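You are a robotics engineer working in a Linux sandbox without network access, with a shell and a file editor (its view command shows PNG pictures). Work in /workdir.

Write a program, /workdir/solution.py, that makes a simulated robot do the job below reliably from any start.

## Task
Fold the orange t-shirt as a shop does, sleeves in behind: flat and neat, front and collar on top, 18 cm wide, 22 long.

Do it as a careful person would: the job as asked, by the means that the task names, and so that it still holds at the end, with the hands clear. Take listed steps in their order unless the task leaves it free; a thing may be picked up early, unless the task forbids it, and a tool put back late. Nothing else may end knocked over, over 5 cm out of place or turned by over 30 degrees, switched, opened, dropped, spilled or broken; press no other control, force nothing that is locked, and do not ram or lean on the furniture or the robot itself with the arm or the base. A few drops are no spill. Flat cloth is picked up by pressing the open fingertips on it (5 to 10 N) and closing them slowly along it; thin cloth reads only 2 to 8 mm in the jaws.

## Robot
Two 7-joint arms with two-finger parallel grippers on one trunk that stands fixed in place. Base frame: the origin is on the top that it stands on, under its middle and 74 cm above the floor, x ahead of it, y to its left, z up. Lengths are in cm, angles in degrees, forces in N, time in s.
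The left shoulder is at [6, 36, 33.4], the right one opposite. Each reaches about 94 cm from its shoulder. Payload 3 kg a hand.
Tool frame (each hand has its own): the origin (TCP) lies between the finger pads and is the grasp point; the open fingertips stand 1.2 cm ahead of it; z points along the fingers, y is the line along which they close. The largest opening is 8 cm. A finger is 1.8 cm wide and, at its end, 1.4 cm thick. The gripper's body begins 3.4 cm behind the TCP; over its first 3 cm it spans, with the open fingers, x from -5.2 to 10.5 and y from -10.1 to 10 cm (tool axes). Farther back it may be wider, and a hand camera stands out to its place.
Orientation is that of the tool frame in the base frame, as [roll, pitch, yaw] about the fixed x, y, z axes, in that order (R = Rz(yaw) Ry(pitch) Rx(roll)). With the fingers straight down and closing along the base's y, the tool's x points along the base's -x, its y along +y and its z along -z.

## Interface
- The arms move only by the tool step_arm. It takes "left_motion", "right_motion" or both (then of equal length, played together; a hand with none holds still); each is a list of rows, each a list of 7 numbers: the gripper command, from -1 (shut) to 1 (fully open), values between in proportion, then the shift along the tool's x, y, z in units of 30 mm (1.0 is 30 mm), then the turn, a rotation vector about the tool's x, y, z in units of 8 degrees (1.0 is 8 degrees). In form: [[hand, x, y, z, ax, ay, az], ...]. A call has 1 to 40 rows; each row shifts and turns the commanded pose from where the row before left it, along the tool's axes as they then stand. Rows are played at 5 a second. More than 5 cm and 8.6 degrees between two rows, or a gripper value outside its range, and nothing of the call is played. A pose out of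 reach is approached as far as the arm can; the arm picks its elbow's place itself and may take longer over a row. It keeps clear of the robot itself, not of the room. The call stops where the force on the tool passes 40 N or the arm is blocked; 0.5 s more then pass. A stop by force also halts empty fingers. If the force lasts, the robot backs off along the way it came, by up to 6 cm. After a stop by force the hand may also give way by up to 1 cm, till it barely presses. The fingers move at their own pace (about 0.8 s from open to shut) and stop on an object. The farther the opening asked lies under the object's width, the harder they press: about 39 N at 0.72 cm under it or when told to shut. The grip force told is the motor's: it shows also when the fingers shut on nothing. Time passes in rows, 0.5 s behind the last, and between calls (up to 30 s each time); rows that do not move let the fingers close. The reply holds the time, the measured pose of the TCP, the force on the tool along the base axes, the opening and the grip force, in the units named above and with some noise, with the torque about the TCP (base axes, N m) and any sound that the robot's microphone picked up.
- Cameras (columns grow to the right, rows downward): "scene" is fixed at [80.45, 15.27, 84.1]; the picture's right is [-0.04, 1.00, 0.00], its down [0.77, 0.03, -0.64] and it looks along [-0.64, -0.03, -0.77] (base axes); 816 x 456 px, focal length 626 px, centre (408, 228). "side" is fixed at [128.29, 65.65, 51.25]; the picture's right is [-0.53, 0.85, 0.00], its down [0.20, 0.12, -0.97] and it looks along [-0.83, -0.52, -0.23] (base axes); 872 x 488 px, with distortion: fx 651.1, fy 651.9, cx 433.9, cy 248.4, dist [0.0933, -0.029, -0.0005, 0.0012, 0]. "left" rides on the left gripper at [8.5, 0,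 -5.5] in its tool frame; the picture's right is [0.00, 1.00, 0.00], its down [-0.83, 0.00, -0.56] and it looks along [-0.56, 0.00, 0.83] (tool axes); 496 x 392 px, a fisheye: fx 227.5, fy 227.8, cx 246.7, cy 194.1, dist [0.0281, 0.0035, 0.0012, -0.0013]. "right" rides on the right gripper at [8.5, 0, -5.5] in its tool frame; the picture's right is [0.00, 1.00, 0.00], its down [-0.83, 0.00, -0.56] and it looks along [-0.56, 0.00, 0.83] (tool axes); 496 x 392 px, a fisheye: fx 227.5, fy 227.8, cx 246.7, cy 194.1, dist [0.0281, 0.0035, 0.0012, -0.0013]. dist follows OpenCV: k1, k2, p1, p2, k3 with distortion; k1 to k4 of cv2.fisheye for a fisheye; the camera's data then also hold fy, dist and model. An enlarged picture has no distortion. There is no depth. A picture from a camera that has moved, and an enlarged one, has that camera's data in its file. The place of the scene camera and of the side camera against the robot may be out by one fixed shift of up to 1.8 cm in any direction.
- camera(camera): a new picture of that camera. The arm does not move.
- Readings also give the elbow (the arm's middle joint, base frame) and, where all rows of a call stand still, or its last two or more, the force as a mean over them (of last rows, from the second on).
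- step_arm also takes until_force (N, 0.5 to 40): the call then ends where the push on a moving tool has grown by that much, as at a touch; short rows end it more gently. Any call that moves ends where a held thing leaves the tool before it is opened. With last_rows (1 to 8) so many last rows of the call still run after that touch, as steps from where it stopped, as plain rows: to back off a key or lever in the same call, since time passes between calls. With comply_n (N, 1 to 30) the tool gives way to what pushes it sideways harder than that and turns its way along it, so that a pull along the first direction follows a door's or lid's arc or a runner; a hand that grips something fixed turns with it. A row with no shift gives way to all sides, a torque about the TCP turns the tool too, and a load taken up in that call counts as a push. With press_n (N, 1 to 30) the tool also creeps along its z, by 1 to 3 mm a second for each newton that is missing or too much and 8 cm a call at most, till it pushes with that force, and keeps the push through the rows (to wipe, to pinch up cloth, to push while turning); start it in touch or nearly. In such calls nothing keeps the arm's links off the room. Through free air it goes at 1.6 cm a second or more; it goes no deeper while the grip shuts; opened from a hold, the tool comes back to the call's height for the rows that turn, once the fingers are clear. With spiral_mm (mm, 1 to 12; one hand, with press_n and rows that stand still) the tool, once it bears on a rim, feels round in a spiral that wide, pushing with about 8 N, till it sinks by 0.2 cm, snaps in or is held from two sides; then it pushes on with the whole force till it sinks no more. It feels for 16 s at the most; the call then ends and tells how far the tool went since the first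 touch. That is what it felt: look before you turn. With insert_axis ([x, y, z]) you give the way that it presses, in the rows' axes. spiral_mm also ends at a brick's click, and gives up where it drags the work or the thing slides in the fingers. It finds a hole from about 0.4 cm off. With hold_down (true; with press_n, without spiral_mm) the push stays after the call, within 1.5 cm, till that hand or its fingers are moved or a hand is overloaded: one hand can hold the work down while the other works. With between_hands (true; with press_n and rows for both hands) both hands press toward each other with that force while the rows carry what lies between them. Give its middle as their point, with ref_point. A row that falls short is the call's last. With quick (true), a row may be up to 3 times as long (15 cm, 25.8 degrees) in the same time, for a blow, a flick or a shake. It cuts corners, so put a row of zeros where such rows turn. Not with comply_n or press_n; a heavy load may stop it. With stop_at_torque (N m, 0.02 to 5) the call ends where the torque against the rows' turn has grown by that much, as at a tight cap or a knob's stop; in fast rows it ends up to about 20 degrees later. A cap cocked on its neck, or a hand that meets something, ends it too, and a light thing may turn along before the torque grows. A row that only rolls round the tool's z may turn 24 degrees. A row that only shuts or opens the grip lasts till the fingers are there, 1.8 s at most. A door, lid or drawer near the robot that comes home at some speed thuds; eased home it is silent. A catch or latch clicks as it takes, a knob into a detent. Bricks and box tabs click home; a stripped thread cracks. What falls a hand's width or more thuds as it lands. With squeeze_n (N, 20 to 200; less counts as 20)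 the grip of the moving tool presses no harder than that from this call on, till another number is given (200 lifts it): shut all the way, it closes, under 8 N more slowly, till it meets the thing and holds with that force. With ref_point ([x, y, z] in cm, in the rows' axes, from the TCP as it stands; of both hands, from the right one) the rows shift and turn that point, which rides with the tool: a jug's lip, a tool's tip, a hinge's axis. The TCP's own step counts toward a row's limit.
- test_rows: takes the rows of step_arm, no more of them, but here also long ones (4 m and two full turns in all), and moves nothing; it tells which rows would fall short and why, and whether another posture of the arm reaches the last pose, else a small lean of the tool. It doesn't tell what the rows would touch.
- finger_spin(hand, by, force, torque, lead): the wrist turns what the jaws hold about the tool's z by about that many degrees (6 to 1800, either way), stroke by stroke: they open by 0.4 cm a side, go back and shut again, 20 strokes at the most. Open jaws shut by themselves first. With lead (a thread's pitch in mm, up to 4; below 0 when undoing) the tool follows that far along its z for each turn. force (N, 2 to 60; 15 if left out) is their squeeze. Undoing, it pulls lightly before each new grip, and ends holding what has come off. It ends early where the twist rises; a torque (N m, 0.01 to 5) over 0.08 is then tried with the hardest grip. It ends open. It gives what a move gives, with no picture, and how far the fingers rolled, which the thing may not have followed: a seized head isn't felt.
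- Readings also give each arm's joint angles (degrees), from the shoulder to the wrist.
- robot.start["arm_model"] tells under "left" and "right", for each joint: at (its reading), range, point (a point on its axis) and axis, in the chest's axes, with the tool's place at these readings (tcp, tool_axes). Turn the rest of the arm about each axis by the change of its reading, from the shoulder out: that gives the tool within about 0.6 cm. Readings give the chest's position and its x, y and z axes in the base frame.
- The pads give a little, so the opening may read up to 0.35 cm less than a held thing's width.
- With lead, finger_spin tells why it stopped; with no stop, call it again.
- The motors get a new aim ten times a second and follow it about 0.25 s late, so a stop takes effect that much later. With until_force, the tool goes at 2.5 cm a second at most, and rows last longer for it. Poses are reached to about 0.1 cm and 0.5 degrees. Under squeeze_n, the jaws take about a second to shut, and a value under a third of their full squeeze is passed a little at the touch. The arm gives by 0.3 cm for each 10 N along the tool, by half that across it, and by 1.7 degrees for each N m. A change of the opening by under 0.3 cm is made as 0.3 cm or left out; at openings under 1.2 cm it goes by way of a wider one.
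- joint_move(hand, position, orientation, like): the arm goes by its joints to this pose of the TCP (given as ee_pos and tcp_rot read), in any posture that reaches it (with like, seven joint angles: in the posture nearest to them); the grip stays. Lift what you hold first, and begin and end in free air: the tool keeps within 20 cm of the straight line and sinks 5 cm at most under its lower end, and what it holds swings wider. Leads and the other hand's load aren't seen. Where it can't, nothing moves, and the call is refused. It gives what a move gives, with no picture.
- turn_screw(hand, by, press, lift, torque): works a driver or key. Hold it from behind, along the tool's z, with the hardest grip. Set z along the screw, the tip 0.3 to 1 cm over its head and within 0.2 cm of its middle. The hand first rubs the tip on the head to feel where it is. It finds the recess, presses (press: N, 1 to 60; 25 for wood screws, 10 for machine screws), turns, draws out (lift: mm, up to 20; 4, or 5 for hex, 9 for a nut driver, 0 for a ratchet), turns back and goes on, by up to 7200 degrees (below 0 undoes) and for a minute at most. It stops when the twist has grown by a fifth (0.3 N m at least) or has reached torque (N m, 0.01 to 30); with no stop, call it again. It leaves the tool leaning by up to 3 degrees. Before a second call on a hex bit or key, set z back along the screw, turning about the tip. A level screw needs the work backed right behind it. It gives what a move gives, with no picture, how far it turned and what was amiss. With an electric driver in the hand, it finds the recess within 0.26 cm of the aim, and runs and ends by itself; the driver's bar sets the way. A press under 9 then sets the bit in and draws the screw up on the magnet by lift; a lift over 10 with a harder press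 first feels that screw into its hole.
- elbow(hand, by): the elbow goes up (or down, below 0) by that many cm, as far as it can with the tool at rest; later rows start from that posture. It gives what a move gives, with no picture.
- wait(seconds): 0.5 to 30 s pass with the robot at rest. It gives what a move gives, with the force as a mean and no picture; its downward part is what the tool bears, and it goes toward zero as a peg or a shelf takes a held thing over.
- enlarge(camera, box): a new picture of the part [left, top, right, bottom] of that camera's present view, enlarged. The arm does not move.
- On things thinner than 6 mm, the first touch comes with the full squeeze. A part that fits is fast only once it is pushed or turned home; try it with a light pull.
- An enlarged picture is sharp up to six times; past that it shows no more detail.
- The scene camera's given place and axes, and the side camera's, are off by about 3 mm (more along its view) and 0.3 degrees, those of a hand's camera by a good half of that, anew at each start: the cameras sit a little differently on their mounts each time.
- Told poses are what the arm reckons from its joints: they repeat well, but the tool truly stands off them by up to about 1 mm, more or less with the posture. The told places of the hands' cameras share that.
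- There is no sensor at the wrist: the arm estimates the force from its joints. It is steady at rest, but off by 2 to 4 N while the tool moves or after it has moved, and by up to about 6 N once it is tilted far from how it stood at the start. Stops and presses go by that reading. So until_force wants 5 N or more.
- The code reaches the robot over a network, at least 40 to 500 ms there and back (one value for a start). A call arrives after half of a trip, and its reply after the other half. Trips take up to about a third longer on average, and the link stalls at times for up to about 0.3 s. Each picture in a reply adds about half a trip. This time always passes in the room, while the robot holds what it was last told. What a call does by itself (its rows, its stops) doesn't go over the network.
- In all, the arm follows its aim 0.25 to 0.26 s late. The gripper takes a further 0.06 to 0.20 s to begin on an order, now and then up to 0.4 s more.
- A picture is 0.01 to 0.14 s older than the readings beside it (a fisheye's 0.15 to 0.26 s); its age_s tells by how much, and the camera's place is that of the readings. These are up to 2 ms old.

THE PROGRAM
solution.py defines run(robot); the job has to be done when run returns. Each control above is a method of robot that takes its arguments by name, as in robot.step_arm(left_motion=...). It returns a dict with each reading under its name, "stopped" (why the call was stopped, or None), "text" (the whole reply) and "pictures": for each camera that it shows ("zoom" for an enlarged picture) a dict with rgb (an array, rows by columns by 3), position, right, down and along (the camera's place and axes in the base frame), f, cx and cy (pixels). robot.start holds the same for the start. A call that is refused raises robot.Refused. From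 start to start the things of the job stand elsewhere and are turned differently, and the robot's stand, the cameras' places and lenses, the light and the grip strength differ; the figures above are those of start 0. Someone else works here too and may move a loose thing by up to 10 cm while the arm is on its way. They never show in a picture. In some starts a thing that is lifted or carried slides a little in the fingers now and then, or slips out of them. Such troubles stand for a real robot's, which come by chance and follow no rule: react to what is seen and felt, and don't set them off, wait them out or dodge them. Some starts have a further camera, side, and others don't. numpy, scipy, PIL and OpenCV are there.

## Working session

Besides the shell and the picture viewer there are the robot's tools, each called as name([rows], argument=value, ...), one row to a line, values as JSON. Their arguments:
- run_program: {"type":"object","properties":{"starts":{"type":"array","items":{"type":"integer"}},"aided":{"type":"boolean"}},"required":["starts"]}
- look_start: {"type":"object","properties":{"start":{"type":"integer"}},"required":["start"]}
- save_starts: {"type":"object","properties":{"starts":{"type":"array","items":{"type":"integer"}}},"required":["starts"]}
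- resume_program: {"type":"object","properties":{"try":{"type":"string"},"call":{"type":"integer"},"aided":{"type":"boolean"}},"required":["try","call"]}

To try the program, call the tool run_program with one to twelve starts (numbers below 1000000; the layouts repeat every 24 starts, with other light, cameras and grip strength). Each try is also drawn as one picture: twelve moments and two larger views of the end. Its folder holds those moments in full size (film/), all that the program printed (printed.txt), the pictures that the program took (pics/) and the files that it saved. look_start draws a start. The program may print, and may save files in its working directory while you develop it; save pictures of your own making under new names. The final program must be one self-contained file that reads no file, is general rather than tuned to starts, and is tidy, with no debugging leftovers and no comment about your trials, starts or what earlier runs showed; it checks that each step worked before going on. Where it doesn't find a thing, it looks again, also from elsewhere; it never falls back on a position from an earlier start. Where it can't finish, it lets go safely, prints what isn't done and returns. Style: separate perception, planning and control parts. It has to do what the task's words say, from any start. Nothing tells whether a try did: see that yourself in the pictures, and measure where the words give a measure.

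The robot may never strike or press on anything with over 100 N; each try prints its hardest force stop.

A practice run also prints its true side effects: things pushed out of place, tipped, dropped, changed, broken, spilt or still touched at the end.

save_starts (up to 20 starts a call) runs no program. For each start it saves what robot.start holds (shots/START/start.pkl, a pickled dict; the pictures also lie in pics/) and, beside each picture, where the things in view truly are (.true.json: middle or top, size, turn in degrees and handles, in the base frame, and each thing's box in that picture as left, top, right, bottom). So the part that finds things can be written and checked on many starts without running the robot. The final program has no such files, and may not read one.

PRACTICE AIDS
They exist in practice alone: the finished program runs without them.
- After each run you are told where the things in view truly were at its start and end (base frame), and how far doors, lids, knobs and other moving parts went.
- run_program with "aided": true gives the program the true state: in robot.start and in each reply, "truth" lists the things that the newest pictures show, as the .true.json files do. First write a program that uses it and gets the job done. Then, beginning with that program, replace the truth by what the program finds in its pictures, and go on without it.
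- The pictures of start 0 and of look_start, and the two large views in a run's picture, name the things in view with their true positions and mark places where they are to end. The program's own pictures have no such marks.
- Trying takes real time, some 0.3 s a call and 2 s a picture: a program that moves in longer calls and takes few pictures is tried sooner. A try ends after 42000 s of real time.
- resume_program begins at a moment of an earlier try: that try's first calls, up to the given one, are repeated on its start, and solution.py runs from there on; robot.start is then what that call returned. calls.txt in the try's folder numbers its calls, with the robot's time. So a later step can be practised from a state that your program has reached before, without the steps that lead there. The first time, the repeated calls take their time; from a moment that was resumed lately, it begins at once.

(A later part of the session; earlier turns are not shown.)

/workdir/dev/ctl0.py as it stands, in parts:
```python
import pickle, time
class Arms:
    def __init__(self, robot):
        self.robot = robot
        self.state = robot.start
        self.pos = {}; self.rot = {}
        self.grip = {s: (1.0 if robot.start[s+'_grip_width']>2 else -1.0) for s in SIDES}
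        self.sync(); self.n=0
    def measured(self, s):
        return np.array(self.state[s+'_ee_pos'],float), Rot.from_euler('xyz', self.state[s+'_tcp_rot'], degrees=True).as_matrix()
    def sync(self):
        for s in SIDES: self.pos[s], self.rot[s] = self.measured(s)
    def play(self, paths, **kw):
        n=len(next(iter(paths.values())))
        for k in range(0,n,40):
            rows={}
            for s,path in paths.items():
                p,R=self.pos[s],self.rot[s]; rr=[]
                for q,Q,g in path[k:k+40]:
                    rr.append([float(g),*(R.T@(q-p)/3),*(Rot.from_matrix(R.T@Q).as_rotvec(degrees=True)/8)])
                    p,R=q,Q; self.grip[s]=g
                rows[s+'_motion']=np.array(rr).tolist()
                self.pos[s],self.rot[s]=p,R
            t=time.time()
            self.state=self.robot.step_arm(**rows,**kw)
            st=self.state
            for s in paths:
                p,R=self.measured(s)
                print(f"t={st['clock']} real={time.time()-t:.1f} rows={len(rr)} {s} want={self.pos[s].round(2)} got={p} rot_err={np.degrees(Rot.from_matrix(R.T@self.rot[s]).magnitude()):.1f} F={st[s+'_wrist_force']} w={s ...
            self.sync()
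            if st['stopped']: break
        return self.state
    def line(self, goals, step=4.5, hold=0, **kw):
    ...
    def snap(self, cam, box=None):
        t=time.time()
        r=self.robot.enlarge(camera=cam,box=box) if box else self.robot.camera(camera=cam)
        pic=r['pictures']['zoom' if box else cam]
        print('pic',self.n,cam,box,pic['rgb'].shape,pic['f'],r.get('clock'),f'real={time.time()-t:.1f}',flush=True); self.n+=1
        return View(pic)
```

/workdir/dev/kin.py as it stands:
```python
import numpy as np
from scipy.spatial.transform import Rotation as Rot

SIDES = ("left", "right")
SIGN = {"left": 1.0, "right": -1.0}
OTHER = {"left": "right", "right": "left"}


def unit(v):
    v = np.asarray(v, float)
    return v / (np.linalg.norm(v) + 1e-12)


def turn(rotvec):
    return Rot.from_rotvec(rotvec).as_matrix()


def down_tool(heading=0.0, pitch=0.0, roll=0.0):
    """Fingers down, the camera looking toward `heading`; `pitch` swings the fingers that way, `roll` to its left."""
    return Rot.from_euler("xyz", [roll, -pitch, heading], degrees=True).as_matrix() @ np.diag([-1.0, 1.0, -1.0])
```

```bash
cd /workdir; ls -R runs/003_start0; cat runs/003_start0/calls.txt | cut -c1-200; head -12 runs/003_start0/printed.txt | cut -c1-300; cat > dev/sheet.py <<'EOF'
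import sys, cv2, numpy as np, os
out=sys.argv[1]; cols=int(sys.argv[2]); h=int(sys.argv[3]); fs=sys.argv[4:]
ims=[]
for f in fs:
    im=cv2.imread(f); im=cv2.resize(im,(int(im.shape[1]*h/im.shape[0]),h),interpolation=cv2.INTER_AREA if h<im.shape[0] else cv2.INTER_CUBIC)
    cv2.putText(im,os.path.basename(f)[:-4],(4,16),0,0.5,(0,255,255),1); ims.append(im)
rows=[np.hstack(ims[i:i+cols]) for i in range(0,len(ims),cols)]
W=max(r.shape[1] for r in rows)
cv2.imwrite(out,np.vstack([np.pad(r,((0,0),(0,W-r.shape[1]),(0,0))) for r in rows]))
EOF
python3 dev/sheet.py tmp/s.jpg 3 496 $(ls runs/003_start0/pics/*.png | tail -8 | head -7)
```

```text
runs/003_start0:
calls.txt
film
film.png
pics
printed.txt
solution.py

runs/003_start0/film:
00_0s.png
01_0s.png
02_5s.png
03_5s.png
04_13s.png
05_13s.png
06_21s.png
07_21s.png
08_23s.png
09_23s.png
10_25s.png
11_25s.png

runs/003_start0/pics:
000_left.json
000_left.png
000_right.json
000_right.png
000_scene.json
000_scene.png
000_side.json
000_side.png
002_left.json
002_left.png
003_zoom.json
003_zoom.png
004_zoom.json
004_zoom.png
013_right.json
013_right.png
014_side.json
014_side.png
015_scene.json
015_scene.png
016_left.json
016_left.png
017_side.json
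017_side.png
1 3.4 s step_arm
2 3.9 s camera
3 4.7 s enlarge
4 5.3 s enlarge
5 7.4 s step_arm
6 9.6 s step_arm
7 13.2 s step_arm
8 17.0 s step_arm
9 20.8 s step_arm
10 21.2 s camera
11 22.0 s camera
12 22.9 s camera
13 23.6 s camera
14 24.3 s camera
t=3.4 real=7.6 rows=12 left want=[21.6  4.8 27. ] got=[21.56  4.77 26.99] rot_err=0.2 F=[0.3, 1.3, 0.9] w=8.0 q=[32.1, -19.5, 34.9, 143.4, 0.1, 75.4, -26.5] stop=None pics=[]
t=3.4 real=7.6 rows=12 right want=[ 38. -30.  33.] got=[ 37.94 -29.94  33.01] rot_err=0.1 F=[0.9, 0.5, -0.1] w=8.0 q=[14.5, -41.0, -3.4, 156.3, -2.5, 64.8, 13.0] stop=None pics=[]
clock: 3.4
left_ee_pos: [21.56, 4.77, 26.99]
left_tcp_rot: [179.9, -25.0, 90.2]
left_wrist_force: [0.3, 1.3, 0.9]
left_wrist_torque: [-0.14, 0.03, -0.13]
left_grip_width: 8.0
left_grasp_force: 0.1
left_joint angles: [32.1, -19.5, 34.9, 143.4, 0.1, 75.4, -26.5]
left_elbow: [0.0, 34.2, 65.51]
right_ee_pos: [37.94, -29.94, 33.01]
```

View /workdir/tmp/s.jpg

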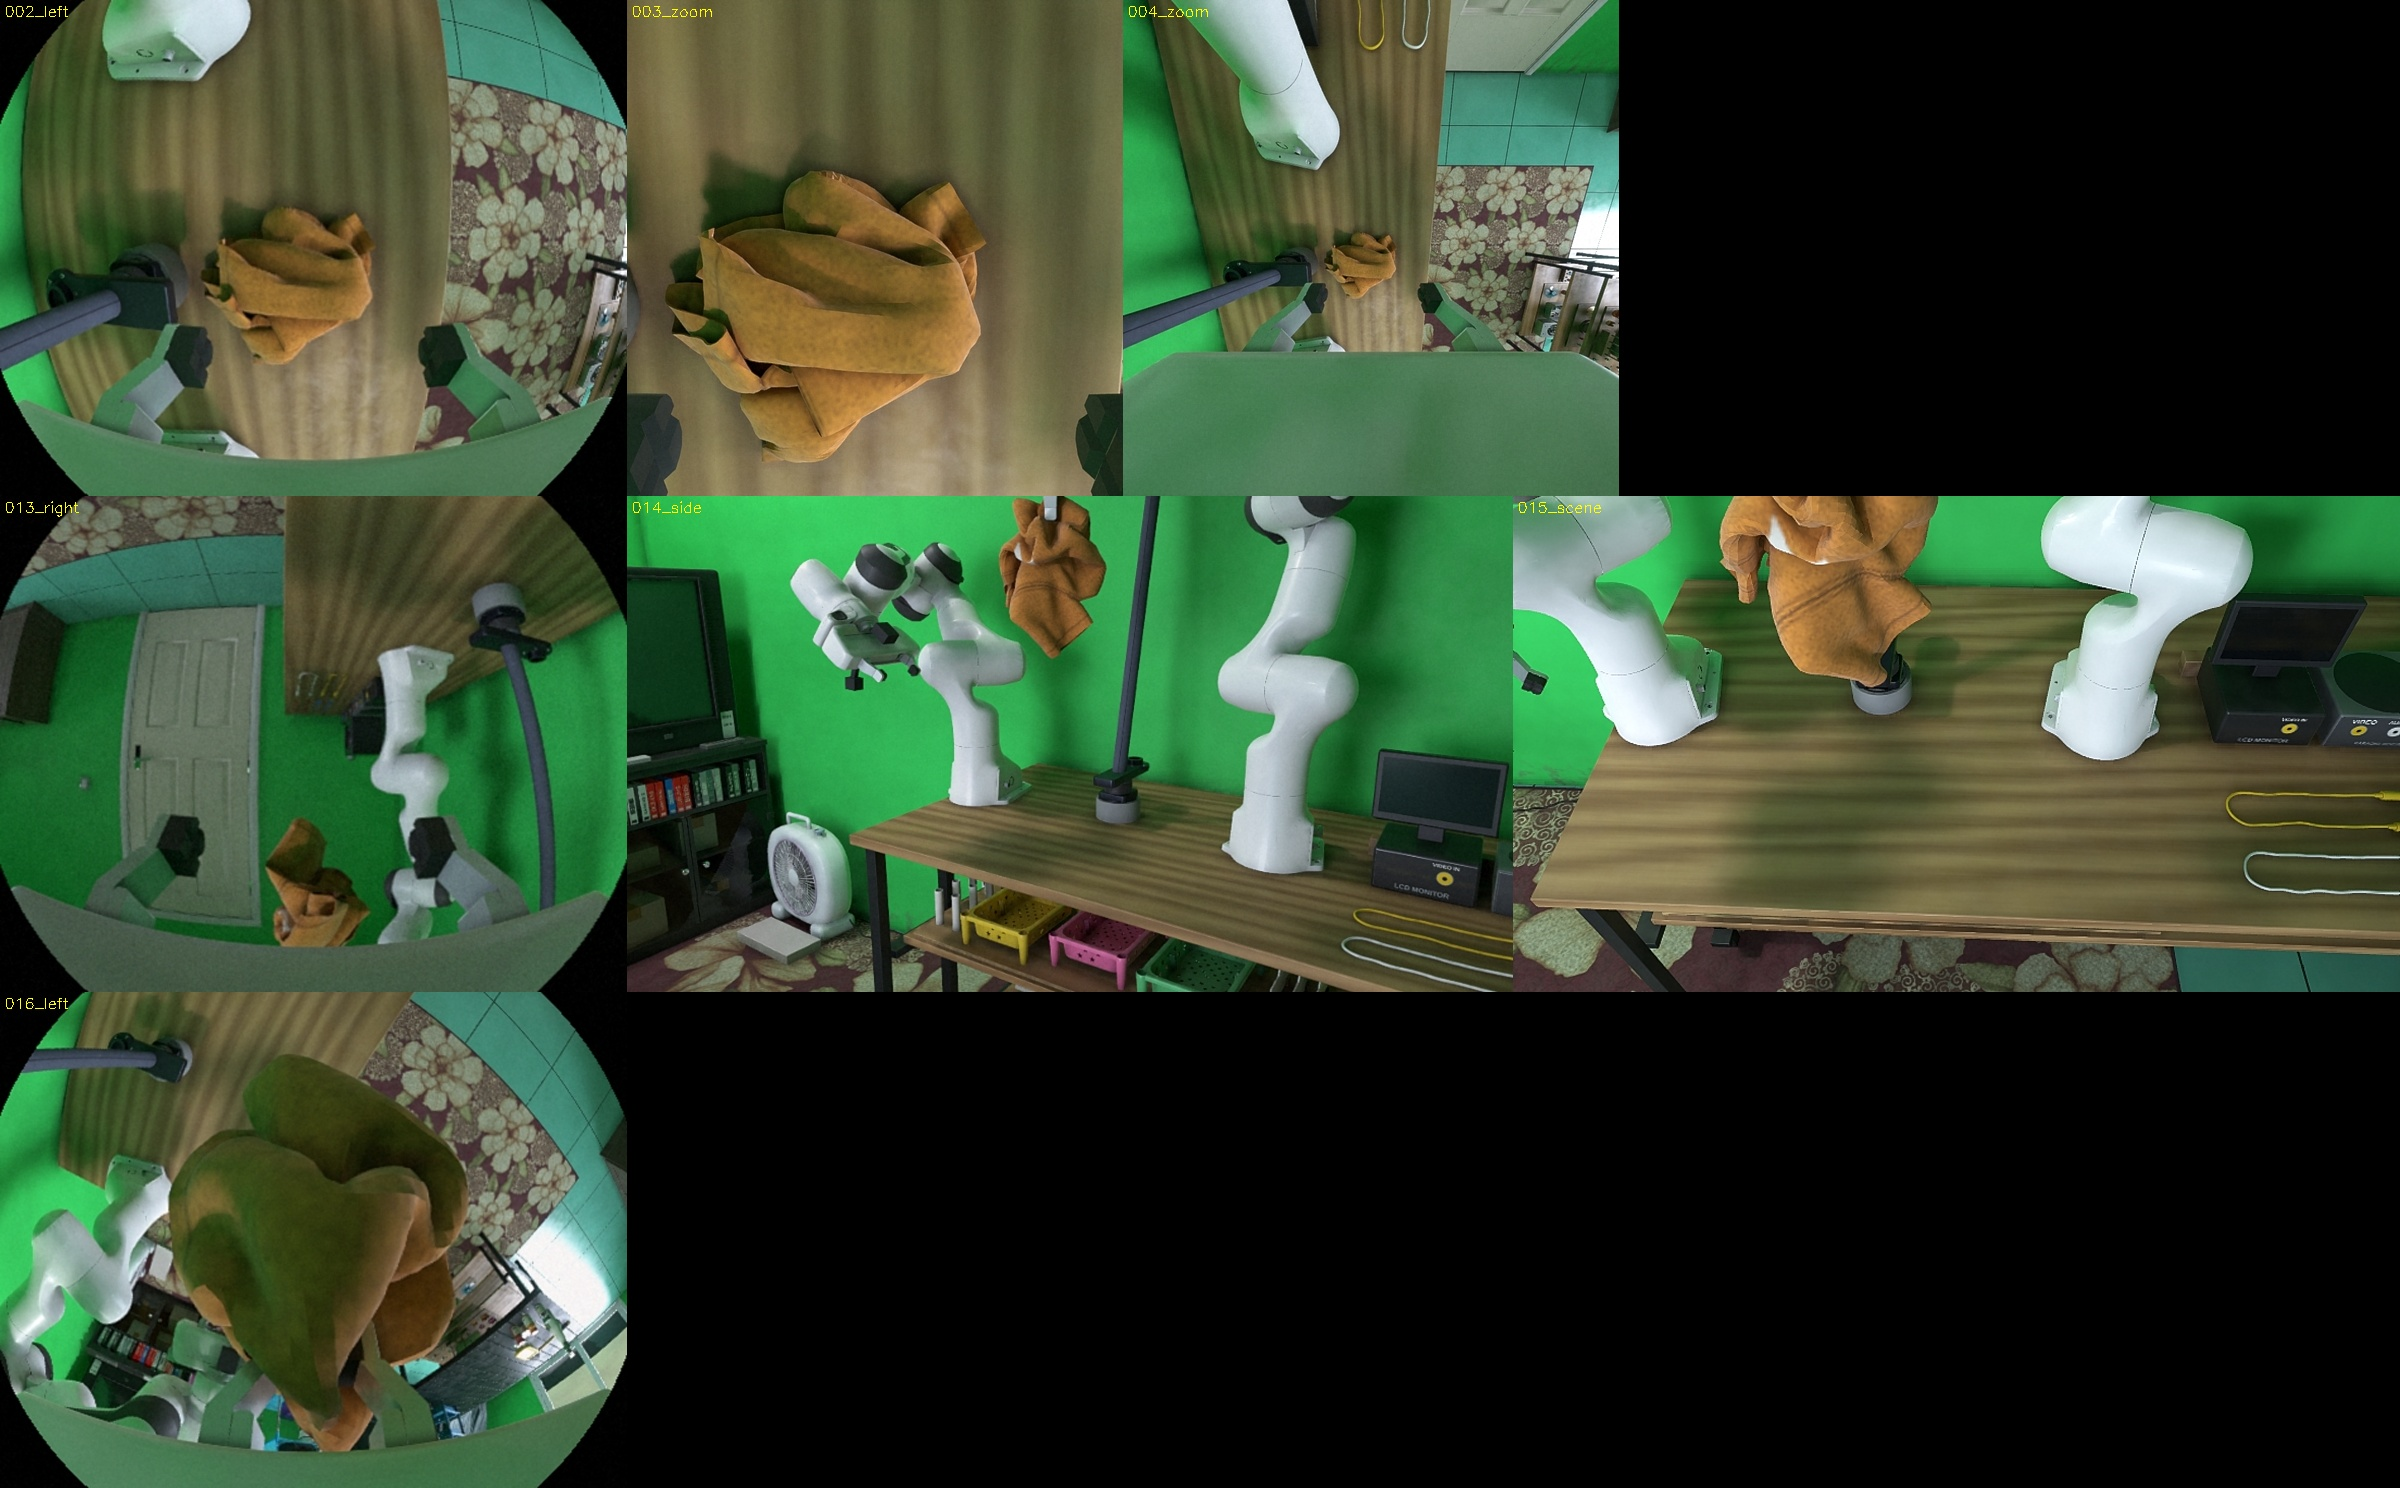

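run_program(starts=[4,12,13,10], aided=true)

```text
start 4: the program ran to its end; ended at 19 s after 10 calls; force stops 0; side effects: child tee is still touched; picture: runs/004_start4/film.png
truly, at the start (base frame, cm): orange t-shirt middle [26.2, 4.6, 2.8], its own corners (two of the hem, then the upper outer ends) [[29.2, 10.4, 0.2], [20.1, 9.3, 0.2], [16.8, 6.8, 0.1], [35.1, 7.3, 0.1]], the middle of its top edge [22.3, -4.8, 0.2], 20% lying open
truly, at the end (base frame, cm): orange t-shirt middle [29.7, -9.4, 2.4], its own corners (two of the hem, then the upper outer ends) [[32.9, -8.8, 1.1], [23.1, 8.2, 0.2], [28.6, 6.7, 0.1], [31.9, -26.5, 6.3]], the middle of its top edge [32.5, -14.6, 0.1], 30% lying open; yellow star tray middle [19.5, -16.0, -22.7], turned 90.0 degrees
wall 1798724783.3350341
t=2.5 real=6.8 rows=9 right want=[35.14  9.6   9.  ] got=[35.1   9.59  8.99] rot_err=0.3 F=[0.5, 1.3, 2.0] w=5.99 q=[41.8, 23.3, 14.8, 128.8, -12.4, 29.2, 45.2] stop=None pics=[]
t=2.5 real=6.8 rows=9 left want=[38. 33. 33.] got=[37.93 33.06 33.01] rot_err=0.3 F=[1.9, 0.2, -0.8] w=7.99 q=[12.6, -42.3, -6.6, 156.9, -5.2, 65.2, -49.9] stop=None pics=[]
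t=3.7 real=12.7 rows=3 right want=[35.14  9.6   1.2 ] got=[35.16  9.72  1.52] rot_err=0.2 F=[0.0, 0.4, 5.1] w=5.99 q=[45.3, 34.0, 10.3, 125.7, -16.9, 21.7, 48.7] stop=None pics=[]
t=6.5 real=61.0 rows=1 right want=[35.16  9.72  1.52] got=[35.25  9.79  1.51] rot_err=0.3 F=[0.8, -1.3, 7.8] w=0.33 q=[45.0, 34.2, 10.6, 125.4, -16.6, 21.9, 48.3] stop=None pics=[]
t=10.2 real=77.2 rows=16 right want=[30. 10. 70.] got=[29.92  9.52 69.68] rot_err=0.3 F=[-0.1, -0.1, -1.9] w=0.33 q=[41.9, -18.9, 15.5, 94.2, 6.3, 73.8, -2.3] stop=None pics=[]
[{'name': 'orange t-shirt', 'centre': [29.2, 8.6, 46.6], 'corners': [[24.7, 2.7, 32.1], [35.4, 3.6, 42.2], [34.3, 15.0, 38.5], [23.8, 14.2, 28.1]], 'top_z': 71.1, 'own_corners': [[31.8, 3.6, 42.4], [24.5, 12.6, 25.9], [29.2, 9.3, 25.6], [30.0, 9.5, 67.9]], 'lies_open': 0.11, 'neck': [33.5, 7.6, 44.9]}]
pic 0 side None (488, 872, 3) 651.1 None real=4.8
t=12.3 real=30.3 rows=5 right want=[30. 20. 55.] got=[29.96 20.07 54.93] rot_err=0.3 F=[2.7, -0.8, 0.4] w=0.33 q=[42.3, -8.5, 23.6, 105.8, 0.3, 52.3, 6.5] stop=None pics=[]
t=12.3 real=30.3 rows=5 left want=[38. 48. 33.] got=[38.07 48.04 32.96] rot_err=0.2 F=[-0.6, -1.2, -1.6] w=7.99 q=[3.0, -40.0, -21.8, 153.5, -15.1, 65.2, -67.8] stop=None pics=[]
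t=16.4 real=75.7 rows=15 right want=[ 32. -26.   8.] got=[ 32.18 -25.96   8.  ] rot_err=0.2 F=[0.4, 0.3, 0.7] w=0.33 q=[-19.4, -2.0, 55.6, 171.0, 82.7, 5.9, -105.9] stop=None pics=[]
t=18.7 real=44.4 rows=8 left want=[30. 14. 30.] got=[29.91 14.07 30.06] rot_err=0.1 F=[-0.2, 2.6, -0.2] w=7.99 q=[29.5, -30.3, 19.0, 150.5, -4.9, 72.8, -43.1] stop=None pics=[]
pic 1 left None (392, 496, 3) 227.5 None real=3.7
pic 2 left [148, 100, 348, 300] (496, 496, 3) 492.8 None real=3.1
wall 1798725103.095955

start 12: the program ran to its end; ended at 20 s after 10 calls; force stops 0; side effects: child tee is still touched; picture: runs/004_start12/film.png
truly, at the start (base frame, cm): orange t-shirt middle [26.7, 6.4, 2.8], its own corners (two of the hem, then the upper outer ends) [[29.7, 12.2, 0.2], [20.6, 11.1, 0.2], [17.3, 8.7, 0.1], [35.6, 9.1, 0.1]], the middle of its top edge [22.7, -3.0, 0.2], 20% lying open
truly, at the end (base frame, cm): orange t-shirt middle [29.4, 17.4, 2.9], its own corners (two of the hem, then the upper outer ends) [[31.0, -0.6, 1.2], [25.0, 3.5, 0.4], [28.3, 16.7, 2.6], [30.2, 10.1, 5.6]], the middle of its top edge [32.0, 26.1, 7.0], 23% lying open; pink star tray middle [16.5, 5.5, -22.7], turned 90.0 degrees; rack board middle [18.5, 5.5, -25.9], turned 90.0 degrees; small screen middle [6.5, 61.0, 11.3], turned 90.0 degrees
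wall 1798724783.6972587
t=4.2 real=8.0 rows=17 left want=[20.96 -2.54  9.  ] got=[20.89 -2.56  8.91] rot_err=0.2 F=[0.0, -1.6, -0.4] w=6.0 q=[43.6, 9.0, 23.0, 153.3, -11.3, 18.9, -53.4] stop=None pics=[]
t=4.2 real=8.0 rows=17 right want=[ 38. -33.  33.] got=[ 38.05 -33.01  33.09] rot_err=0.4 F=[2.9, 2.4, 1.1] w=8.0 q=[18.1, -42.9, -11.7, 156.7, -8.8, 65.6, -47.3] stop=None pics=[]
t=5.5 real=7.4 rows=3 left want=[20.96 -2.54  1.2 ] got=[21.11 -2.59  1.47] rot_err=0.4 F=[1.4, 0.4, 4.3] w=5.98 q=[53.8, 23.7, 9.1, 149.1, -28.0, 8.3, -40.4] stop=None pics=[]
t=7.5 real=42.7 rows=1 left want=[21.11 -2.59  1.47] got=[21.1  -2.58  1.44] rot_err=0.3 F=[1.0, -0.9, 8.4] w=0.48 q=[54.2, 23.7, 8.6, 149.2, -28.3, 7.9, -40.3] stop=None pics=[]
t=11.4 real=87.1 rows=16 left want=[ 30. -10.  70.] got=[ 30.49 -10.18  69.82] rot_err=0.7 F=[1.3, -0.2, -1.0] w=0.45 q=[25.6, -18.5, 27.5, 91.3, 12.0, 75.9, -6.0] stop=None pics=[]
[{'name': 'orange t-shirt', 'centre': [29.1, -7.9, 52.1], 'corners': [[28.8, -15.3, 54.0], [33.8, -1.4, 33.2], [25.7, -1.3, 34.8], [23.2, -15.7, 54.3]], 'top_z': 71.2, 'own_corners': [[30.1, -8.3, 29.2], [26.4, -6.0, 32.9], [28.2, -11.2, 54.0], [30.2, -12.9, 46.2]], 'lies_open': 0.1, 'neck': [30.7, -10.4, 68.9]}]
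pic 0 side None (488, 872, 3) 651.1 None real=6.9
t=13.2 real=32.7 rows=4 left want=[ 30. -20.  55.] got=[ 29.93 -20.15  55.01] rot_err=0.4 F=[-0.8, -0.2, -0.6] w=0.45 q=[26.1, -10.1, 38.3, 105.9, 4.1, 51.9, 4.3] stop=None pics=[]
t=13.2 real=32.7 rows=4 right want=[ 38. -48.  33.] got=[ 37.83 -48.03  33.  ] rot_err=0.4 F=[2.1, 0.6, 0.3] w=8.0 q=[8.0, -41.7, -26.2, 153.3, -18.6, 66.8, -64.3] stop=None pics=[]
t=17.2 real=82.9 rows=15 left want=[32. 26.  8.] got=[32.02 26.01  7.93] rot_err=0.2 F=[-1.7, 0.2, -0.3] w=0.45 q=[-21.3, -2.1, 57.6, 171.2, 82.6, 6.0, -105.7] stop=None pics=[]
t=19.6 real=58.3 rows=8 right want=[ 30. -14.  30.] got=[ 29.94 -13.99  30.09] rot_err=0.3 F=[2.4, -1.0, 0.8] w=8.0 q=[35.4, -29.3, 13.7, 150.3, -7.5, 73.2, -40.2] stop=None pics=[]
pic 1 right None (392, 496, 3) 227.5 None real=7.1
pic 2 right [148, 100, 348, 300] (496, 496, 3) 492.8 None real=9.7
wall 1798725126.520538

start 13: the program ran to its end; ended at 18 s after 10 calls; force stops 0; side effects: child tee is still touched; pressed on wallx+ with the arm or base; picture: runs/004_start13/film.png
truly, at the start (base frame, cm): orange t-shirt middle [26.0, 10.3, 2.8], its own corners (two of the hem, then the upper outer ends) [[28.4, 16.4, 0.2], [19.4, 14.4, 0.2], [16.4, 11.7, 0.1], [34.6, 13.9, 0.1]], the middle of its top edge [23.0, 0.6, 0.2], 20% lying open
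truly, at the end (base frame, cm): orange t-shirt middle [26.8, 10.9, 3.8], its own corners (two of the hem, then the upper outer ends) [[28.5, 16.5, 0.2], [18.0, 13.0, 0.2], [26.0, 15.1, 10.9], [34.6, 13.9, 0.1]], the middle of its top edge [20.0, 1.7, 0.3], 19% lying open; rack board middle [18.5, 5.5, -25.9], turned 90.0 degrees
one pics=[]
t=5.6 real=20.7 rows=4 left want=[16.78 11.76  1.2 ] got=[16.71 11.76  1.52] rot_err=0.5 F=[2.4, -0.3, 2.1] w=6.0 q=[-20.2, -45.1, 118.5, 164.6, 102.9, 39.5, -2.3] stop=None pics=[]
t=8.0 real=57.0 rows=1 left want=[16.71 11.76  1.52] got=[16.77 11.72  1.5 ] rot_err=0.5 F=[-1.1, -1.6, 15.6] w=0.38 q=[-20.5, -45.3, 118.5, 164.4, 101.9, 39.6, -1.6] stop=None pics=[]
t=10.6 real=56.3 rows=17 left want=[ 30. -10.  70.] got=[19.01  8.25 12.29] rot_err=54.2 F=[-0.2, 2.2, -0.7] w=0.34 q=[5.1, -41.3, 81.7, 169.0, 71.9, 39.7, 8.0] stop=stopped in row 5 (left hand): the arm was blocked (upper arm on something outside); the commanded pose is now the measured one pics=[]
[{'name': 'orange t-shirt', 'centre': [26.1, 10.1, 3.8], 'corners': [[34.2, 6.1, 0.2], [34.6, 18.7, 1.2], [18.4, 17.6, 1.3], [19.5, -0.6, 1.2]], 'top_z': 13.3, 'own_corners': [[28.5, 16.5, 0.2], [18.1, 12.6, 0.2], [19.3, 8.5, 10.9], [34.6, 13.9, 0.1]], 'lies_open': 0.2, 'neck': [22.7, 0.6, 0.2]}, {'name': 'rack board', 'centre': [18.5, 5.5, -25.9], 'size': [86.0, 31.0, 2.2], 'yaw': 90.0, 'tilt': 0, 'foot_top_z': [-27.0, -24.8]}, {'name': 'yellow star tray', 'centre': [19.5, -16.0, -22.7], 'size': [18.2, 25.6, 7.0], 'yaw': 90.0, 'tilt': 0, 'foot_top_z': [-26.2, -19.2]}]
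pic 0 side None (488, 872, 3) 651.1 None real=4.5
t=12.8 real=38.2 rows=12 left want=[ 30. -20.  55.] got=[20.07  5.45 16.64] rot_err=48.9 F=[1.1, 0.8, -0.2] w=0.34 q=[9.7, -42.9, 71.6, 166.2, 61.5, 41.9, 9.5] stop=stopped in row 3 (left hand): the arm was blocked (upper arm on something outside); the commanded pose is now the measured one pics=[]
t=12.8 real=38.2 rows=12 right want=[ 38. -48.  33.] got=[ 39.31 -32.61  33.06] rot_err=4.6 F=[1.5, 0.2, -1.3] w=8.0 q=[19.5, -39.9, -12.7, 154.8, -8.9, 64.7, -41.9] stop=stopped in row 3 (left hand): the arm was blocked (upper arm on something outside); the commanded pose is now the measured one pics=[]
t=15.6 real=52.4 rows=6 left want=[32. 26.  8.] got=[25.54 15.08 12.34] rot_err=23.7 F=[0.9, 0.0, 0.4] w=0.34 q=[-6.9, -47.0, 80.0, 173.7, 83.7, 43.6, -41.4] stop=stopped in row 4 (left hand): the arm was blocked; the commanded pose is now the measured one pics=[]
t=17.3 real=31.6 rows=5 right want=[ 30. -14.  30.] got=[ 29.96 -14.03  29.96] rot_err=0.2 F=[0.8, 0.0, 0.4] w=8.0 q=[38.1, -28.9, 10.9, 150.3, -8.7, 73.2, -39.5] stop=None pics=[]
pic 1 right None (392, 496, 3) 227.5 None real=4.7
pic 2 right [148, 100, 348, 300] (496, 496, 3) 492.8 None real=4.6
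wall 1798725062.1040113

start 10: the program ran to its end; ended at 1 s after 5 calls; force stops 0; side effects: none; picture: runs/004_start10/film.png
truly, at the start (base frame, cm): orange t-shirt middle [24.6, 1.8, 2.8], its own corners (two of the hem, then the upper outer ends) [[26.3, 8.1, 0.2], [17.6, 5.1, 0.2], [14.9, 2.1, 0.1], [32.8, 6.3, 0.1]], the middle of its top edge [22.7, -8.2, 0.2], 21% lying open
truly, at the end (base frame, cm): orange t-shirt middle [24.6, 1.8, 2.8], its own corners (two of the hem, then the upper outer ends) [[26.3, 8.1, 0.2], [17.6, 5.1, 0.2], [14.9, 2.1, 0.1], [32.8, 6.3, 0.1]], the middle of its top edge [22.7, -8.2, 0.2], 21% lying open
 5.0 cm and 4.0 degrees; no clear posture reaches the last pose from here; it does with the tool turned by [-26.0, -15.0, 0.0] degrees about the base axes)', 'left hand would fall short': 'row 1 (row 1: the arm is stretched; short by 5.0 cm and 4.0 degrees; no clear posture reaches the last pose from here; it does with the tool turned by [-26.0, -15.0, 0.0] degrees about the base axes)', 'truth': [{'name': 'orange t-shirt', 'centre': [24.6, 1.8, 2.8], 'corners': [[19.9, -9.9, 0.7], [34.6, 1.5, 3.8], [32.3, 11.0, 1.3], [13.5, 3.2, 1.1]], 'top_z': 7.3, 'own_corners': [[26.3, 8.1, 0.2], [17.6, 5.1, 0.2], [14.9, 2.1, 0.1], [32.8, 6.3, 0.1]], 'lies_open': 0.21, 'neck': [22.7, -8.2, 0.2]}], 'pictures': {}}
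[30, 0, 70] {'stopped': None, 'text': 'every row is in reach', 'every row is in reach': '', 'truth': [{'name': 'orange t-shirt', 'centre': [24.6, 1.8, 2.8], 'corners': [[19.9, -9.9, 0.7], [34.6, 1.5, 3.8], [32.3, 11.0, 1.3], [13.5, 3.2, 1.1]], 'top_z': 7.3, 'own_corners': [[26.3, 8.1, 0.2], [17.6, 5.1, 0.2], [14.9, 2.1, 0.1], [32.8, 6.3, 0.1]], 'lies_open': 0.21, 'neck': [22.7, -8.2, 0.2]}], 'pictures': {}}
[9, 0, 1.2] {'stopped': None, 'text': "left hand would fall short: row 1 (row 1: the arm would meet the robot's body; short by 5.8 cm and 7.0 degrees; no clear posture reaches the last pose from here)", 'left hand would fall short': "row 1 (row 1: the arm would meet the robot's body; short by 5.8 cm and 7.0 degrees; no clear posture reaches the last pose from here)", 'truth': [{'name': 'orange t-shirt', 'centre': [24.6, 1.8, 2.8], 'corners': [[19.9, -9.9, 0.7], [34.6, 1.5, 3.8], [32.3, 11.0, 1.3], [13.5, 3.2, 1.1]], 'top_z': 7.3, 'own_corners': [[26.3, 8.1, 0.2], [17.6, 5.1, 0.2], [14.9, 2.1, 0.1], [32.8, 6.3, 0.1]], 'lies_open': 0.21, 'neck': [22.7, -8.2, 0.2]}], 'pictures': {}}
[30, -30, 1.2] {'stopped': None, 'text': 'left hand would fall short: row 1 (row 1: the arm would meet the other arm; short by 44.6 cm and 34.0 degrees; another posture of the arm reaches the last pose)', 'left hand would fall short': 'row 1 (row 1: the arm would meet the other arm; short by 44.6 cm and 34.0 degrees; another posture of the arm reaches the last pose)', 'truth': [{'name': 'orange t-shirt', 'centre': [24.6, 1.8, 2.8], 'corners': [[19.9, -9.9, 0.7], [34.6, 1.5, 3.8], [32.3, 11.0, 1.3], [13.5, 3.2, 1.1]], 'top_z': 7.3, 'own_corners': [[26.3, 8.1, 0.2], [17.6, 5.1, 0.2], [14.9, 2.1, 0.1], [32.8, 6.3, 0.1]], 'lies_open': 0.21, 'neck': [22.7, -8.2, 0.2]}], 'pictures': {}}
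```

```bash
cd /workdir; cat tmp/load.txt | tail -8; pkill -f loadavg; python3 dev/sheet.py tmp/s.jpg 3 380 $(ls runs/004_start4/pics/*.png | tail -3) $(ls runs/004_start12/pics/*.png | tail -3); head -c 900 runs/004_start10/printed.txt; python3 -c "
import cv2; print(cv2.imread('runs/004_start4/film.png').shape, cv2.imread('runs/004_start4/film/00_0s.png').shape)"; ls runs/004_start4/film
```

```text
13:45:48
0.00 0.01 0.00 4/124 1372
13:47:48
0.00 0.00 0.00 1/132 1428
13:49:48
0.02 0.01 0.00 1/132 1431
13:51:48
0.00 0.00 0.00 2/125 1434
wall 1798724783.8814013
[25, 25, 1.2] {'stopped': None, 'text': 'every row is in reach', 'every row is in reach': '', 'truth': [{'name': 'orange t-shirt', 'centre': [24.6, 1.8, 2.8], 'corners': [[19.9, -9.9, 0.7], [34.6, 1.5, 3.8], [32.3, 11.0, 1.3], [13.5, 3.2, 1.1]], 'top_z': 7.3, 'own_corners': [[26.3, 8.1, 0.2], [17.6, 5.1, 0.2], [14.9, 2.1, 0.1], [32.8, 6.3, 0.1]], 'lies_open': 0.21, 'neck': [22.7, -8.2, 0.2]}], 'pictures': {}}
[30, 0, 80] {'stopped': None, 'text': 'left hand would fall short: row 1 (row 1: the arm is stretched; short by 5.0 cm and 4.0 degrees; no clear posture reaches the last pose from here; it does with the tool turned by [-26.0, -15.0, 0.0] degrees about the base axes)', 'left hand would fall short': 'row 1 (row 1: the arm is stretched; short by 5.0 cm and 4.0 degrees; no clear posture reaches the last pose from here; it does with the tool turned by [-26.0, -15.(1000, 1280, 3) (400, 640, 3)
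00_0s.png
01_0s.png
02_6s.png
03_6s.png
04_6s.png
05_12s.png
06_12s.png
07_19s.png
08_19s.png
09_19s.png
10_19s.png
11_19s.png
```

View /workdir/tmp/s.jpg

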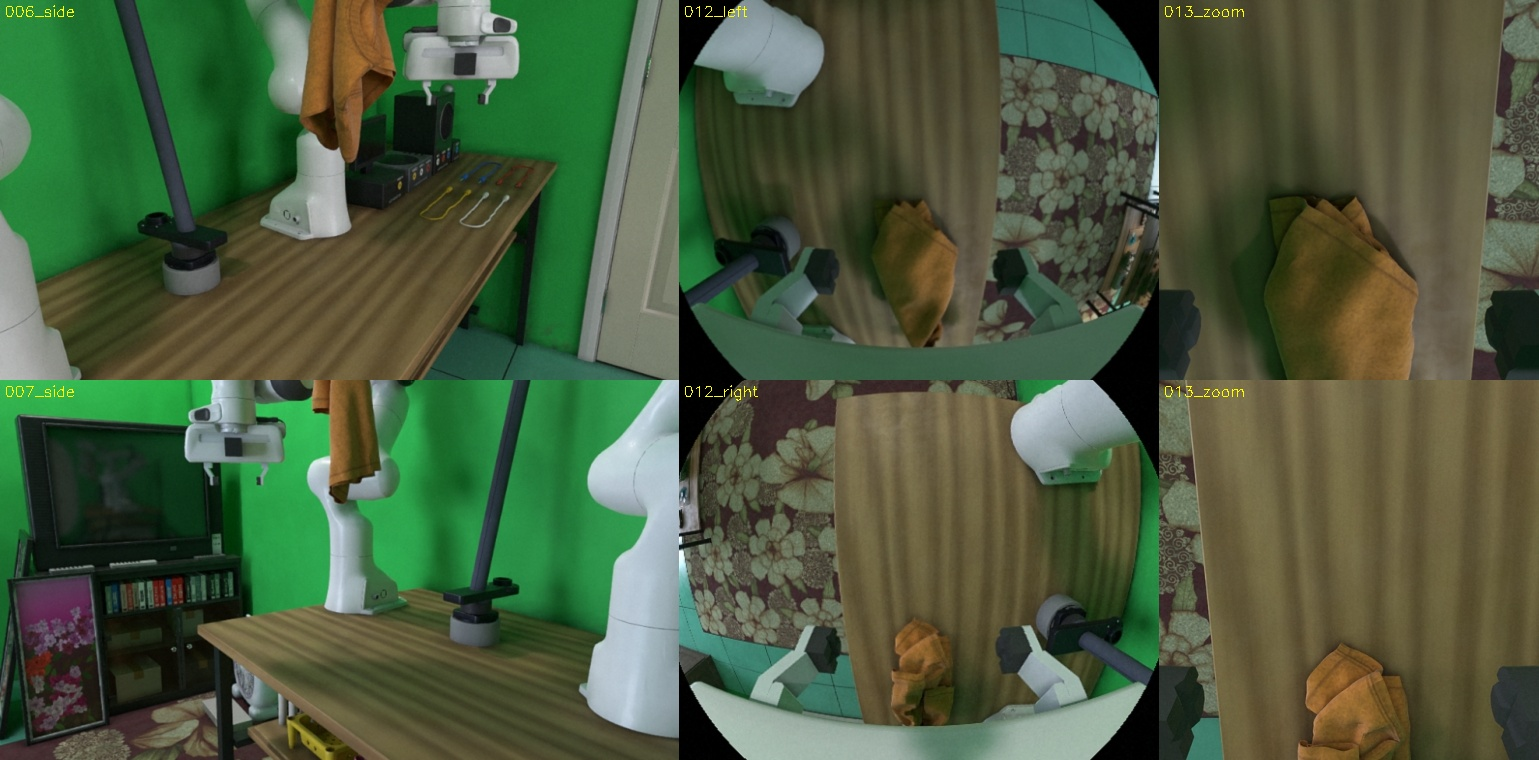

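```bash
cd /workdir; cat >> dev/kin.py <<'EOF'


class Chain:
    """Kinematics of one arm, used to foresee the posture that a pose leads to."""

    def __init__(self, model, chest):
        self.at = np.radians(model["at"])
        self.limits = np.radians(model["range"])
        self.points = np.array(model["point"]) + chest
        self.axes = np.array([unit(a) for a in model["axis"]])
        self.cross = [np.cross(np.eye(3), a) for a in self.axes]
        self.tcp = np.array(model["tcp"]) + chest
        self.tool = Rot.from_matrix(np.array(model["tool_axes"]).T).as_matrix()

    def forward(self, q):
        R, t, points, axes = np.eye(3), np.zeros(3), [], []
        for a, K, p, d in zip(self.axes, self.cross, self.points, q - self.at):
            points.append(R @ p + t)
            axes.append(R @ a)
            R = R @ (np.eye(3) + np.sin(d) * K + (1 - np.cos(d)) * K @ K)
            t = points[-1] - R @ p
        return R @ self.tcp + t, R @ self.tool, np.array(points), np.array(axes)
EOF
cat > tmp/ik.py <<'EOF'
import sys; sys.path.insert(0,'/workdir/dev')
from kin import *; from util import *
def follow(ch,q,p1,R1,home=None,k=0.0,W=None):
    p0,R0,_,_=ch.forward(q); rv=Rot.from_matrix(R1@R0.T).as_rotvec()
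    n=int(max(np.linalg.norm(p1-p0)/1.5,np.degrees(np.linalg.norm(rv))/3))+1
    for i in range(n+3):
        t=min(1,(i+1)/n); pt=p0+(p1-p0)*t; Rt=turn(rv*t)@R0
        p,R,P,A=ch.forward(q)
        J=np.vstack([np.cross(A,p-P).T/100,A.T]); e=np.r_[(pt-p)/100,Rot.from_matrix(Rt@R.T).as_rotvec()]
        Ji=J.T@np.linalg.inv(J@J.T+1e-5*np.eye(6)); dq=Ji@e
        if home is not None: dq+=k*(np.eye(7)-Ji@J)@(home-q)
        q=np.clip(q+dq,*ch.limits.T)
    return q
if __name__=='__main__':
  D=[(0,'left',[([21.6,4.8,27],down_tool(-90,-25),[32.1,-19.5,34.9,143.4,0.1,75.4,-26.5]),([18.6,-.2,12],down_tool(-90),[33.1,-1.9,38.3,159.3,3.0,22.4,-21.3]),([18.6,-.2,4.4],down_tool(-90),[42.9,16.4,20.4,155.7,-32.5,10.4,4.6]),([34,5,62],down_tool(-60),[19.3,-20.1,21.1,95.0,7.1,104.1,-19.4])]),
   (0,'right',[([38,-30,33],down_tool(),[14.5,-41.0,-3.4,156.3,-2.5,64.8,13.0]),([38,-28,35],down_tool(95,50),[50.5,-63.0,-56.7,158.8,1.8,60.0,-83.7])]),
   (4,'right',[([35.14,9.6,9],down_tool(21),[41.8,23.3,14.8,128.8,-12.4,29.2,45.2]),([35.2,9.7,1.5],down_tool(21),[45.3,34.0,10.3,125.7,-16.9,21.7,48.7]),([30,10,70],down_tool(60,30),[41.9,-18.9,15.5,94.2,6.3,73.8,-2.3]),([30,20,55],down_tool(60,30),[42.3,-8.5,23.6,105.8,0.3,52.3,6.5]),([32,-26,8],down_tool(60,10),[-19.4,-2.0,55.6,171.0,82.7,5.9,-105.9])])]
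  for i,s,L in D:
    st=start(i); ch=Chain(st['arm_model'][s],np.array(st['chest position']))
    qs=[ch.at.copy() for _ in range(3)]
    for p,R,qq in L:
        print('true',np.array(qq))
        for j,(h,k) in enumerate([(None,0),(ch.at,0.02),(ch.limits.mean(1),0.02)]):
            qs[j]=follow(ch,qs[j],np.array(p,float),R,h,k); print('    ',np.degrees(qs[j]).round(1))
EOF
python3 -c "
import numpy as np; np.set_printoptions(suppress=True); exec(open('tmp/ik.py').read())"
```

```text
true [ 32.1 -19.5  34.9 143.4   0.1  75.4 -26.5]
     [ 31.3 -19.6  35.7 143.4   0.3  75.4 -27. ]
     [ 31.8 -19.5  35.2 143.4   0.1  75.4 -26.8]
     [ 31.4 -19.6  35.7 143.4   0.3  75.4 -27. ]
true [ 33.1  -1.9  38.3 159.3   3.   22.4 -21.3]
     [ 31.7  -1.8  39.8 159.3   3.1  22.1 -21.4]
     [ 32.5  -1.8  39.  159.3   3.   22.1 -21.3]
     [ 32.3  -1.8  39.2 159.3   3.   22.1 -21.3]
true [ 42.9  16.4  20.4 155.7 -32.5  10.4   4.6]
     [ 40.8  16.6  22.2 155.4 -34.5  11.    6.1]
     [ 41.4  16.5  21.7 155.5 -33.9  10.9   5.7]
     [ 42.4  16.4  20.9 155.6 -32.8  10.7   4.9]
true [ 19.3 -20.1  21.1  95.    7.1 104.1 -19.4]
     [ 15.9 -21.4  23.1  95.9   8.5 103.8 -20.3]
     [ 19.5 -20.9  20.7  95.9   7.5 103.7 -19.3]
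     [ 18.9 -21.   21.1  95.9   7.6 103.7 -19.5]
true [ 14.5 -41.   -3.4 156.3  -2.5  64.8  13. ]
     [ 14.9 -41.   -3.9 156.3  -2.9  64.7  13.1]
     [ 15.1 -41.1  -4.1 156.3  -3.   64.7  13.2]
     [  9.7 -41.    0.9 156.3   0.6  64.7  10.1]
true [ 50.5 -63.  -56.7 158.8   1.8  60.  -83.7]
     [ 51.1 -63.4 -56.9 158.7   1.   60.  -82.9]
     [ 50.9 -63.2 -56.8 158.7   1.3  60.  -83.1]
     [ 38.2 -49.9 -44.7 158.   19.7  63.  -98.6]
true [ 41.8  23.3  14.8 128.8 -12.4  29.2  45.2]
     [ 41.7  23.3  14.8 128.7 -11.9  29.2  44.8]
     [ 41.7  23.3  14.8 128.7 -11.9  29.2  44.8]
     [ 44.2  23.1  12.4 128.8 -10.   29.1  43.4]
true [ 45.3  34.   10.3 125.7 -16.9  21.7  48.7]
     [ 44.9  34.1  10.6 125.7 -16.4  21.5  48. ]
     [ 45.2  34.   10.4 125.7 -16.   21.4  47.8]
     [ 48.7  33.7   7.4 125.9 -11.5  21.   44.6]
true [ 41.9 -18.9  15.5  94.2   6.3  73.8  -2.3]
     [ 43.6 -17.5  14.6  92.4   5.2  74.5  -1.3]
     [ 43.6 -17.5  14.7  92.4   5.2  74.5  -1.3]
     [ 37.2 -18.1  19.4  92.4   7.6  74.7  -2.8]
true [ 42.3  -8.5  23.6 105.8   0.3  52.3   6.5]
     [ 44.7  -8.5  21.2 106.   -0.3  52.1   6.7]
     [ 44.1  -8.5  21.8 106.   -0.1  52.1   6.6]
     [ 34.3  -9.3  30.8 106.    2.2  52.1   5.1]
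true [ -19.4   -2.    55.6  171.    82.7    5.9 -105.9]
     [ 79.8  -9.  -58.  174.   22.4  -3.7 -60.9]
     [ 75.3  -8.9 -56.9 174.   12.3  -3.6 -54.1]
     [  89.4   -2.7  -54.   172.1   77.8    2.  -102.4]
```

```bash
cd /workdir; python3 - <<'EOF'
s=open('dev/ctl0.py').read()
s=s.replace("import pickle, time\n","import pickle, time\ndef log(*a,**k):\n    with open('log.txt','a') as f: print(*a,file=f)\ndef shirt(st):\n    return ([t for t in st.get('truth',[]) if 'shirt' in t['name']]+[None])[0]\n").replace("print(f\"t=","log(f\"t=").replace("print('pic'","log('pic'")
s=s.replace("            self.sync()\n            if st['stopped']: break","            if st['stopped']:\n                self.sync(); break")
open('dev/ctl0.py','w').write(s)
EOF
cat > dev/e3.py <<'EOF'
def run(robot):
    a=Arms(robot)
    tr=shirt(robot.start)
    c=np.array(tr['centre'][:2]); n=np.array(tr['neck'][:2])-c
    ang=np.arctan2(n[1],n[0])-np.arctan2(-9.9,-2.3); R2=turn([0,0,ang])[:2,:2]
    tips=[(c+R2@(np.array(t)-[18.6,-.2]),R2@o) for t,o in (([27.6,4.6],[.85,.5]),([9.0,.4],[-1,0]))]
    tips.sort(key=lambda t:-t[0][0])
    for s,(g,out) in zip(SIDES,tips):
        sg=SIGN[s]
        h=np.degrees(np.arctan2(out[1],out[0])); h=(h+30*sg+90)%180-90-30*sg
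        h=np.clip(-sg*h,20,80)*-sg
        a.line({s:([*g,9],down_tool(h,-15),0.2)})
        a.line({s:([*g,1.45],None)},step=2.6)
        a.line({s:([*g,1.5],None,-1)},step=0.01)
        if s=='left': a.line({s:([g[0]+5,g[1]+9,12],down_tool(-20,-15))})
    x0=20 if abs(ang)>1.5 else 14
    a.line({'left':([36,17,50],down_tool(0,-30)),'right':([36,-17,50],down_tool(0,-30))})
    log(shirt(a.state))
    a.line({'left':([36,24,50],None),'right':([36,-24,50],None)},step=0.5,until_force=6)
    log(shirt(a.state)); a.snap('side'); a.snap('scene')
    w=(a.pos['left'][1]-a.pos['right'][1])/2-1
    a.line({'left':([x0,w,38],down_tool(0,-45)),'right':([x0,-w,38],down_tool(0,-45))})
    a.line({'left':([x0+8,w,20],None),'right':([x0+8,-w,20],None)})
    a.line({'left':([x0+27,w,2.5],None),'right':([x0+27,-w,2.5],None)})
    a.line({'left':([x0+27.1,w,2.5],None,0),'right':([x0+27.1,-w,2.5],None,0)},step=0.04)
    a.line({'left':([x0+27,16,38],down_tool(0,-34),1),'right':([x0+27,-16,38],down_tool(0,-34),1)})
    a.snap('left'); a.snap('right'); a.snap('left',[50,0,350,300]); a.snap('right',[146,0,446,300]); a.snap('scene')
EOF
cat dev/cam.py dev/kin.py dev/ctl0.py dev/e3.py > solution.py
cat > tmp/t.py <<'EOF'
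import sys; sys.path.insert(0,'tmp')
from ik import *
np.set_printoptions(suppress=True)
st=start(12); ch=Chain(st['arm_model']['left'],np.array(st['chest position']))
for w in (21,14):
  q=ch.at.copy()
  for p,R in [([36,9,9],down_tool(-20,-15)),([36,9,1.5],down_tool(-20,-15)),([41,18,12],down_tool(-20,-15)),([36,17,50],down_tool(0,-30)),([14,w,38],down_tool(0,-45)),([22,w,20],down_tool(0,-45)),([41,w,2.5],down_tool(0,-45)),([41,16,38],down_tool(0,-34))]:
    q=follow(ch,q,np.array(p,float),R,ch.at,0.02); P=ch.forward(q); print(p,np.degrees(q).round(),P[0].round(1),P[2][3].round())
EOF
python3 tmp/t.py
```

```text
[36, 9, 9] [ 20.  11.  20. 146.   2.  38.  18.] [36.  9.  9.] [18. 29. 63.]
[36, 9, 1.5] [ 23.  24.  16. 144.  -4.  27.  21.] [36.   9.   1.5] [24. 26. 59.]
[41, 18, 12] [ 13.   5.  14. 147.   1.  43.   6.] [41. 18. 12.] [16. 32. 64.]
[36, 17, 50] [ 11. -19.  11. 112.  15. 115.  23.] [36. 17. 50.] [ 3. 35. 66.]
[14, 21, 38] [ 16. -51.  11. 154.  26. 118.  23.] [14. 21. 38.] [-13.  40.  60.]
[22, 21, 20] [ 13. -19.  15. 161.  22.  81.  13.] [22. 21. 20.] [ 3. 35. 66.]
[41, 21, 2.5] [  9.  32.   8. 126.   9.  65.  11.] [41.  21.   2.5] [29. 31. 56.]
[41, 16, 38] [ 11.  -7.  12. 118.  14. 101.  21.] [41. 16. 38.] [10. 34. 66.]
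[36, 9, 9] [ 20.  11.  20. 146.   2.  38.  18.] [36.  9.  9.] [18. 29. 63.]
[36, 9, 1.5] [ 23.  24.  16. 144.  -4.  27.  21.] [36.   9.   1.5] [24. 26. 59.]
[41, 18, 12] [ 13.   5.  14. 147.   1.  43.   6.] [41. 18. 12.] [16. 32. 64.]
[36, 17, 50] [ 11. -19.  11. 112.  15. 115.  23.] [36. 17. 50.] [ 3. 35. 66.]
[14, 14, 38] [ 20. -43.  18. 150.  35. 112.  30.] [14. 14. 38.] [-10.  39.  62.]
[22, 14, 20] [ 16. -13.  21. 155.  29.  79.  19.] [22. 14. 20.] [ 6. 33. 66.]
[41, 14, 2.5] [ 13.  35.  12. 122.  12.  66.  16.] [41.  14.   2.5] [30. 29. 55.]
[41, 16, 38] [ 10.  -7.  12. 118.  14. 101.  20.] [41. 16. 38.] [10. 34. 66.]
```

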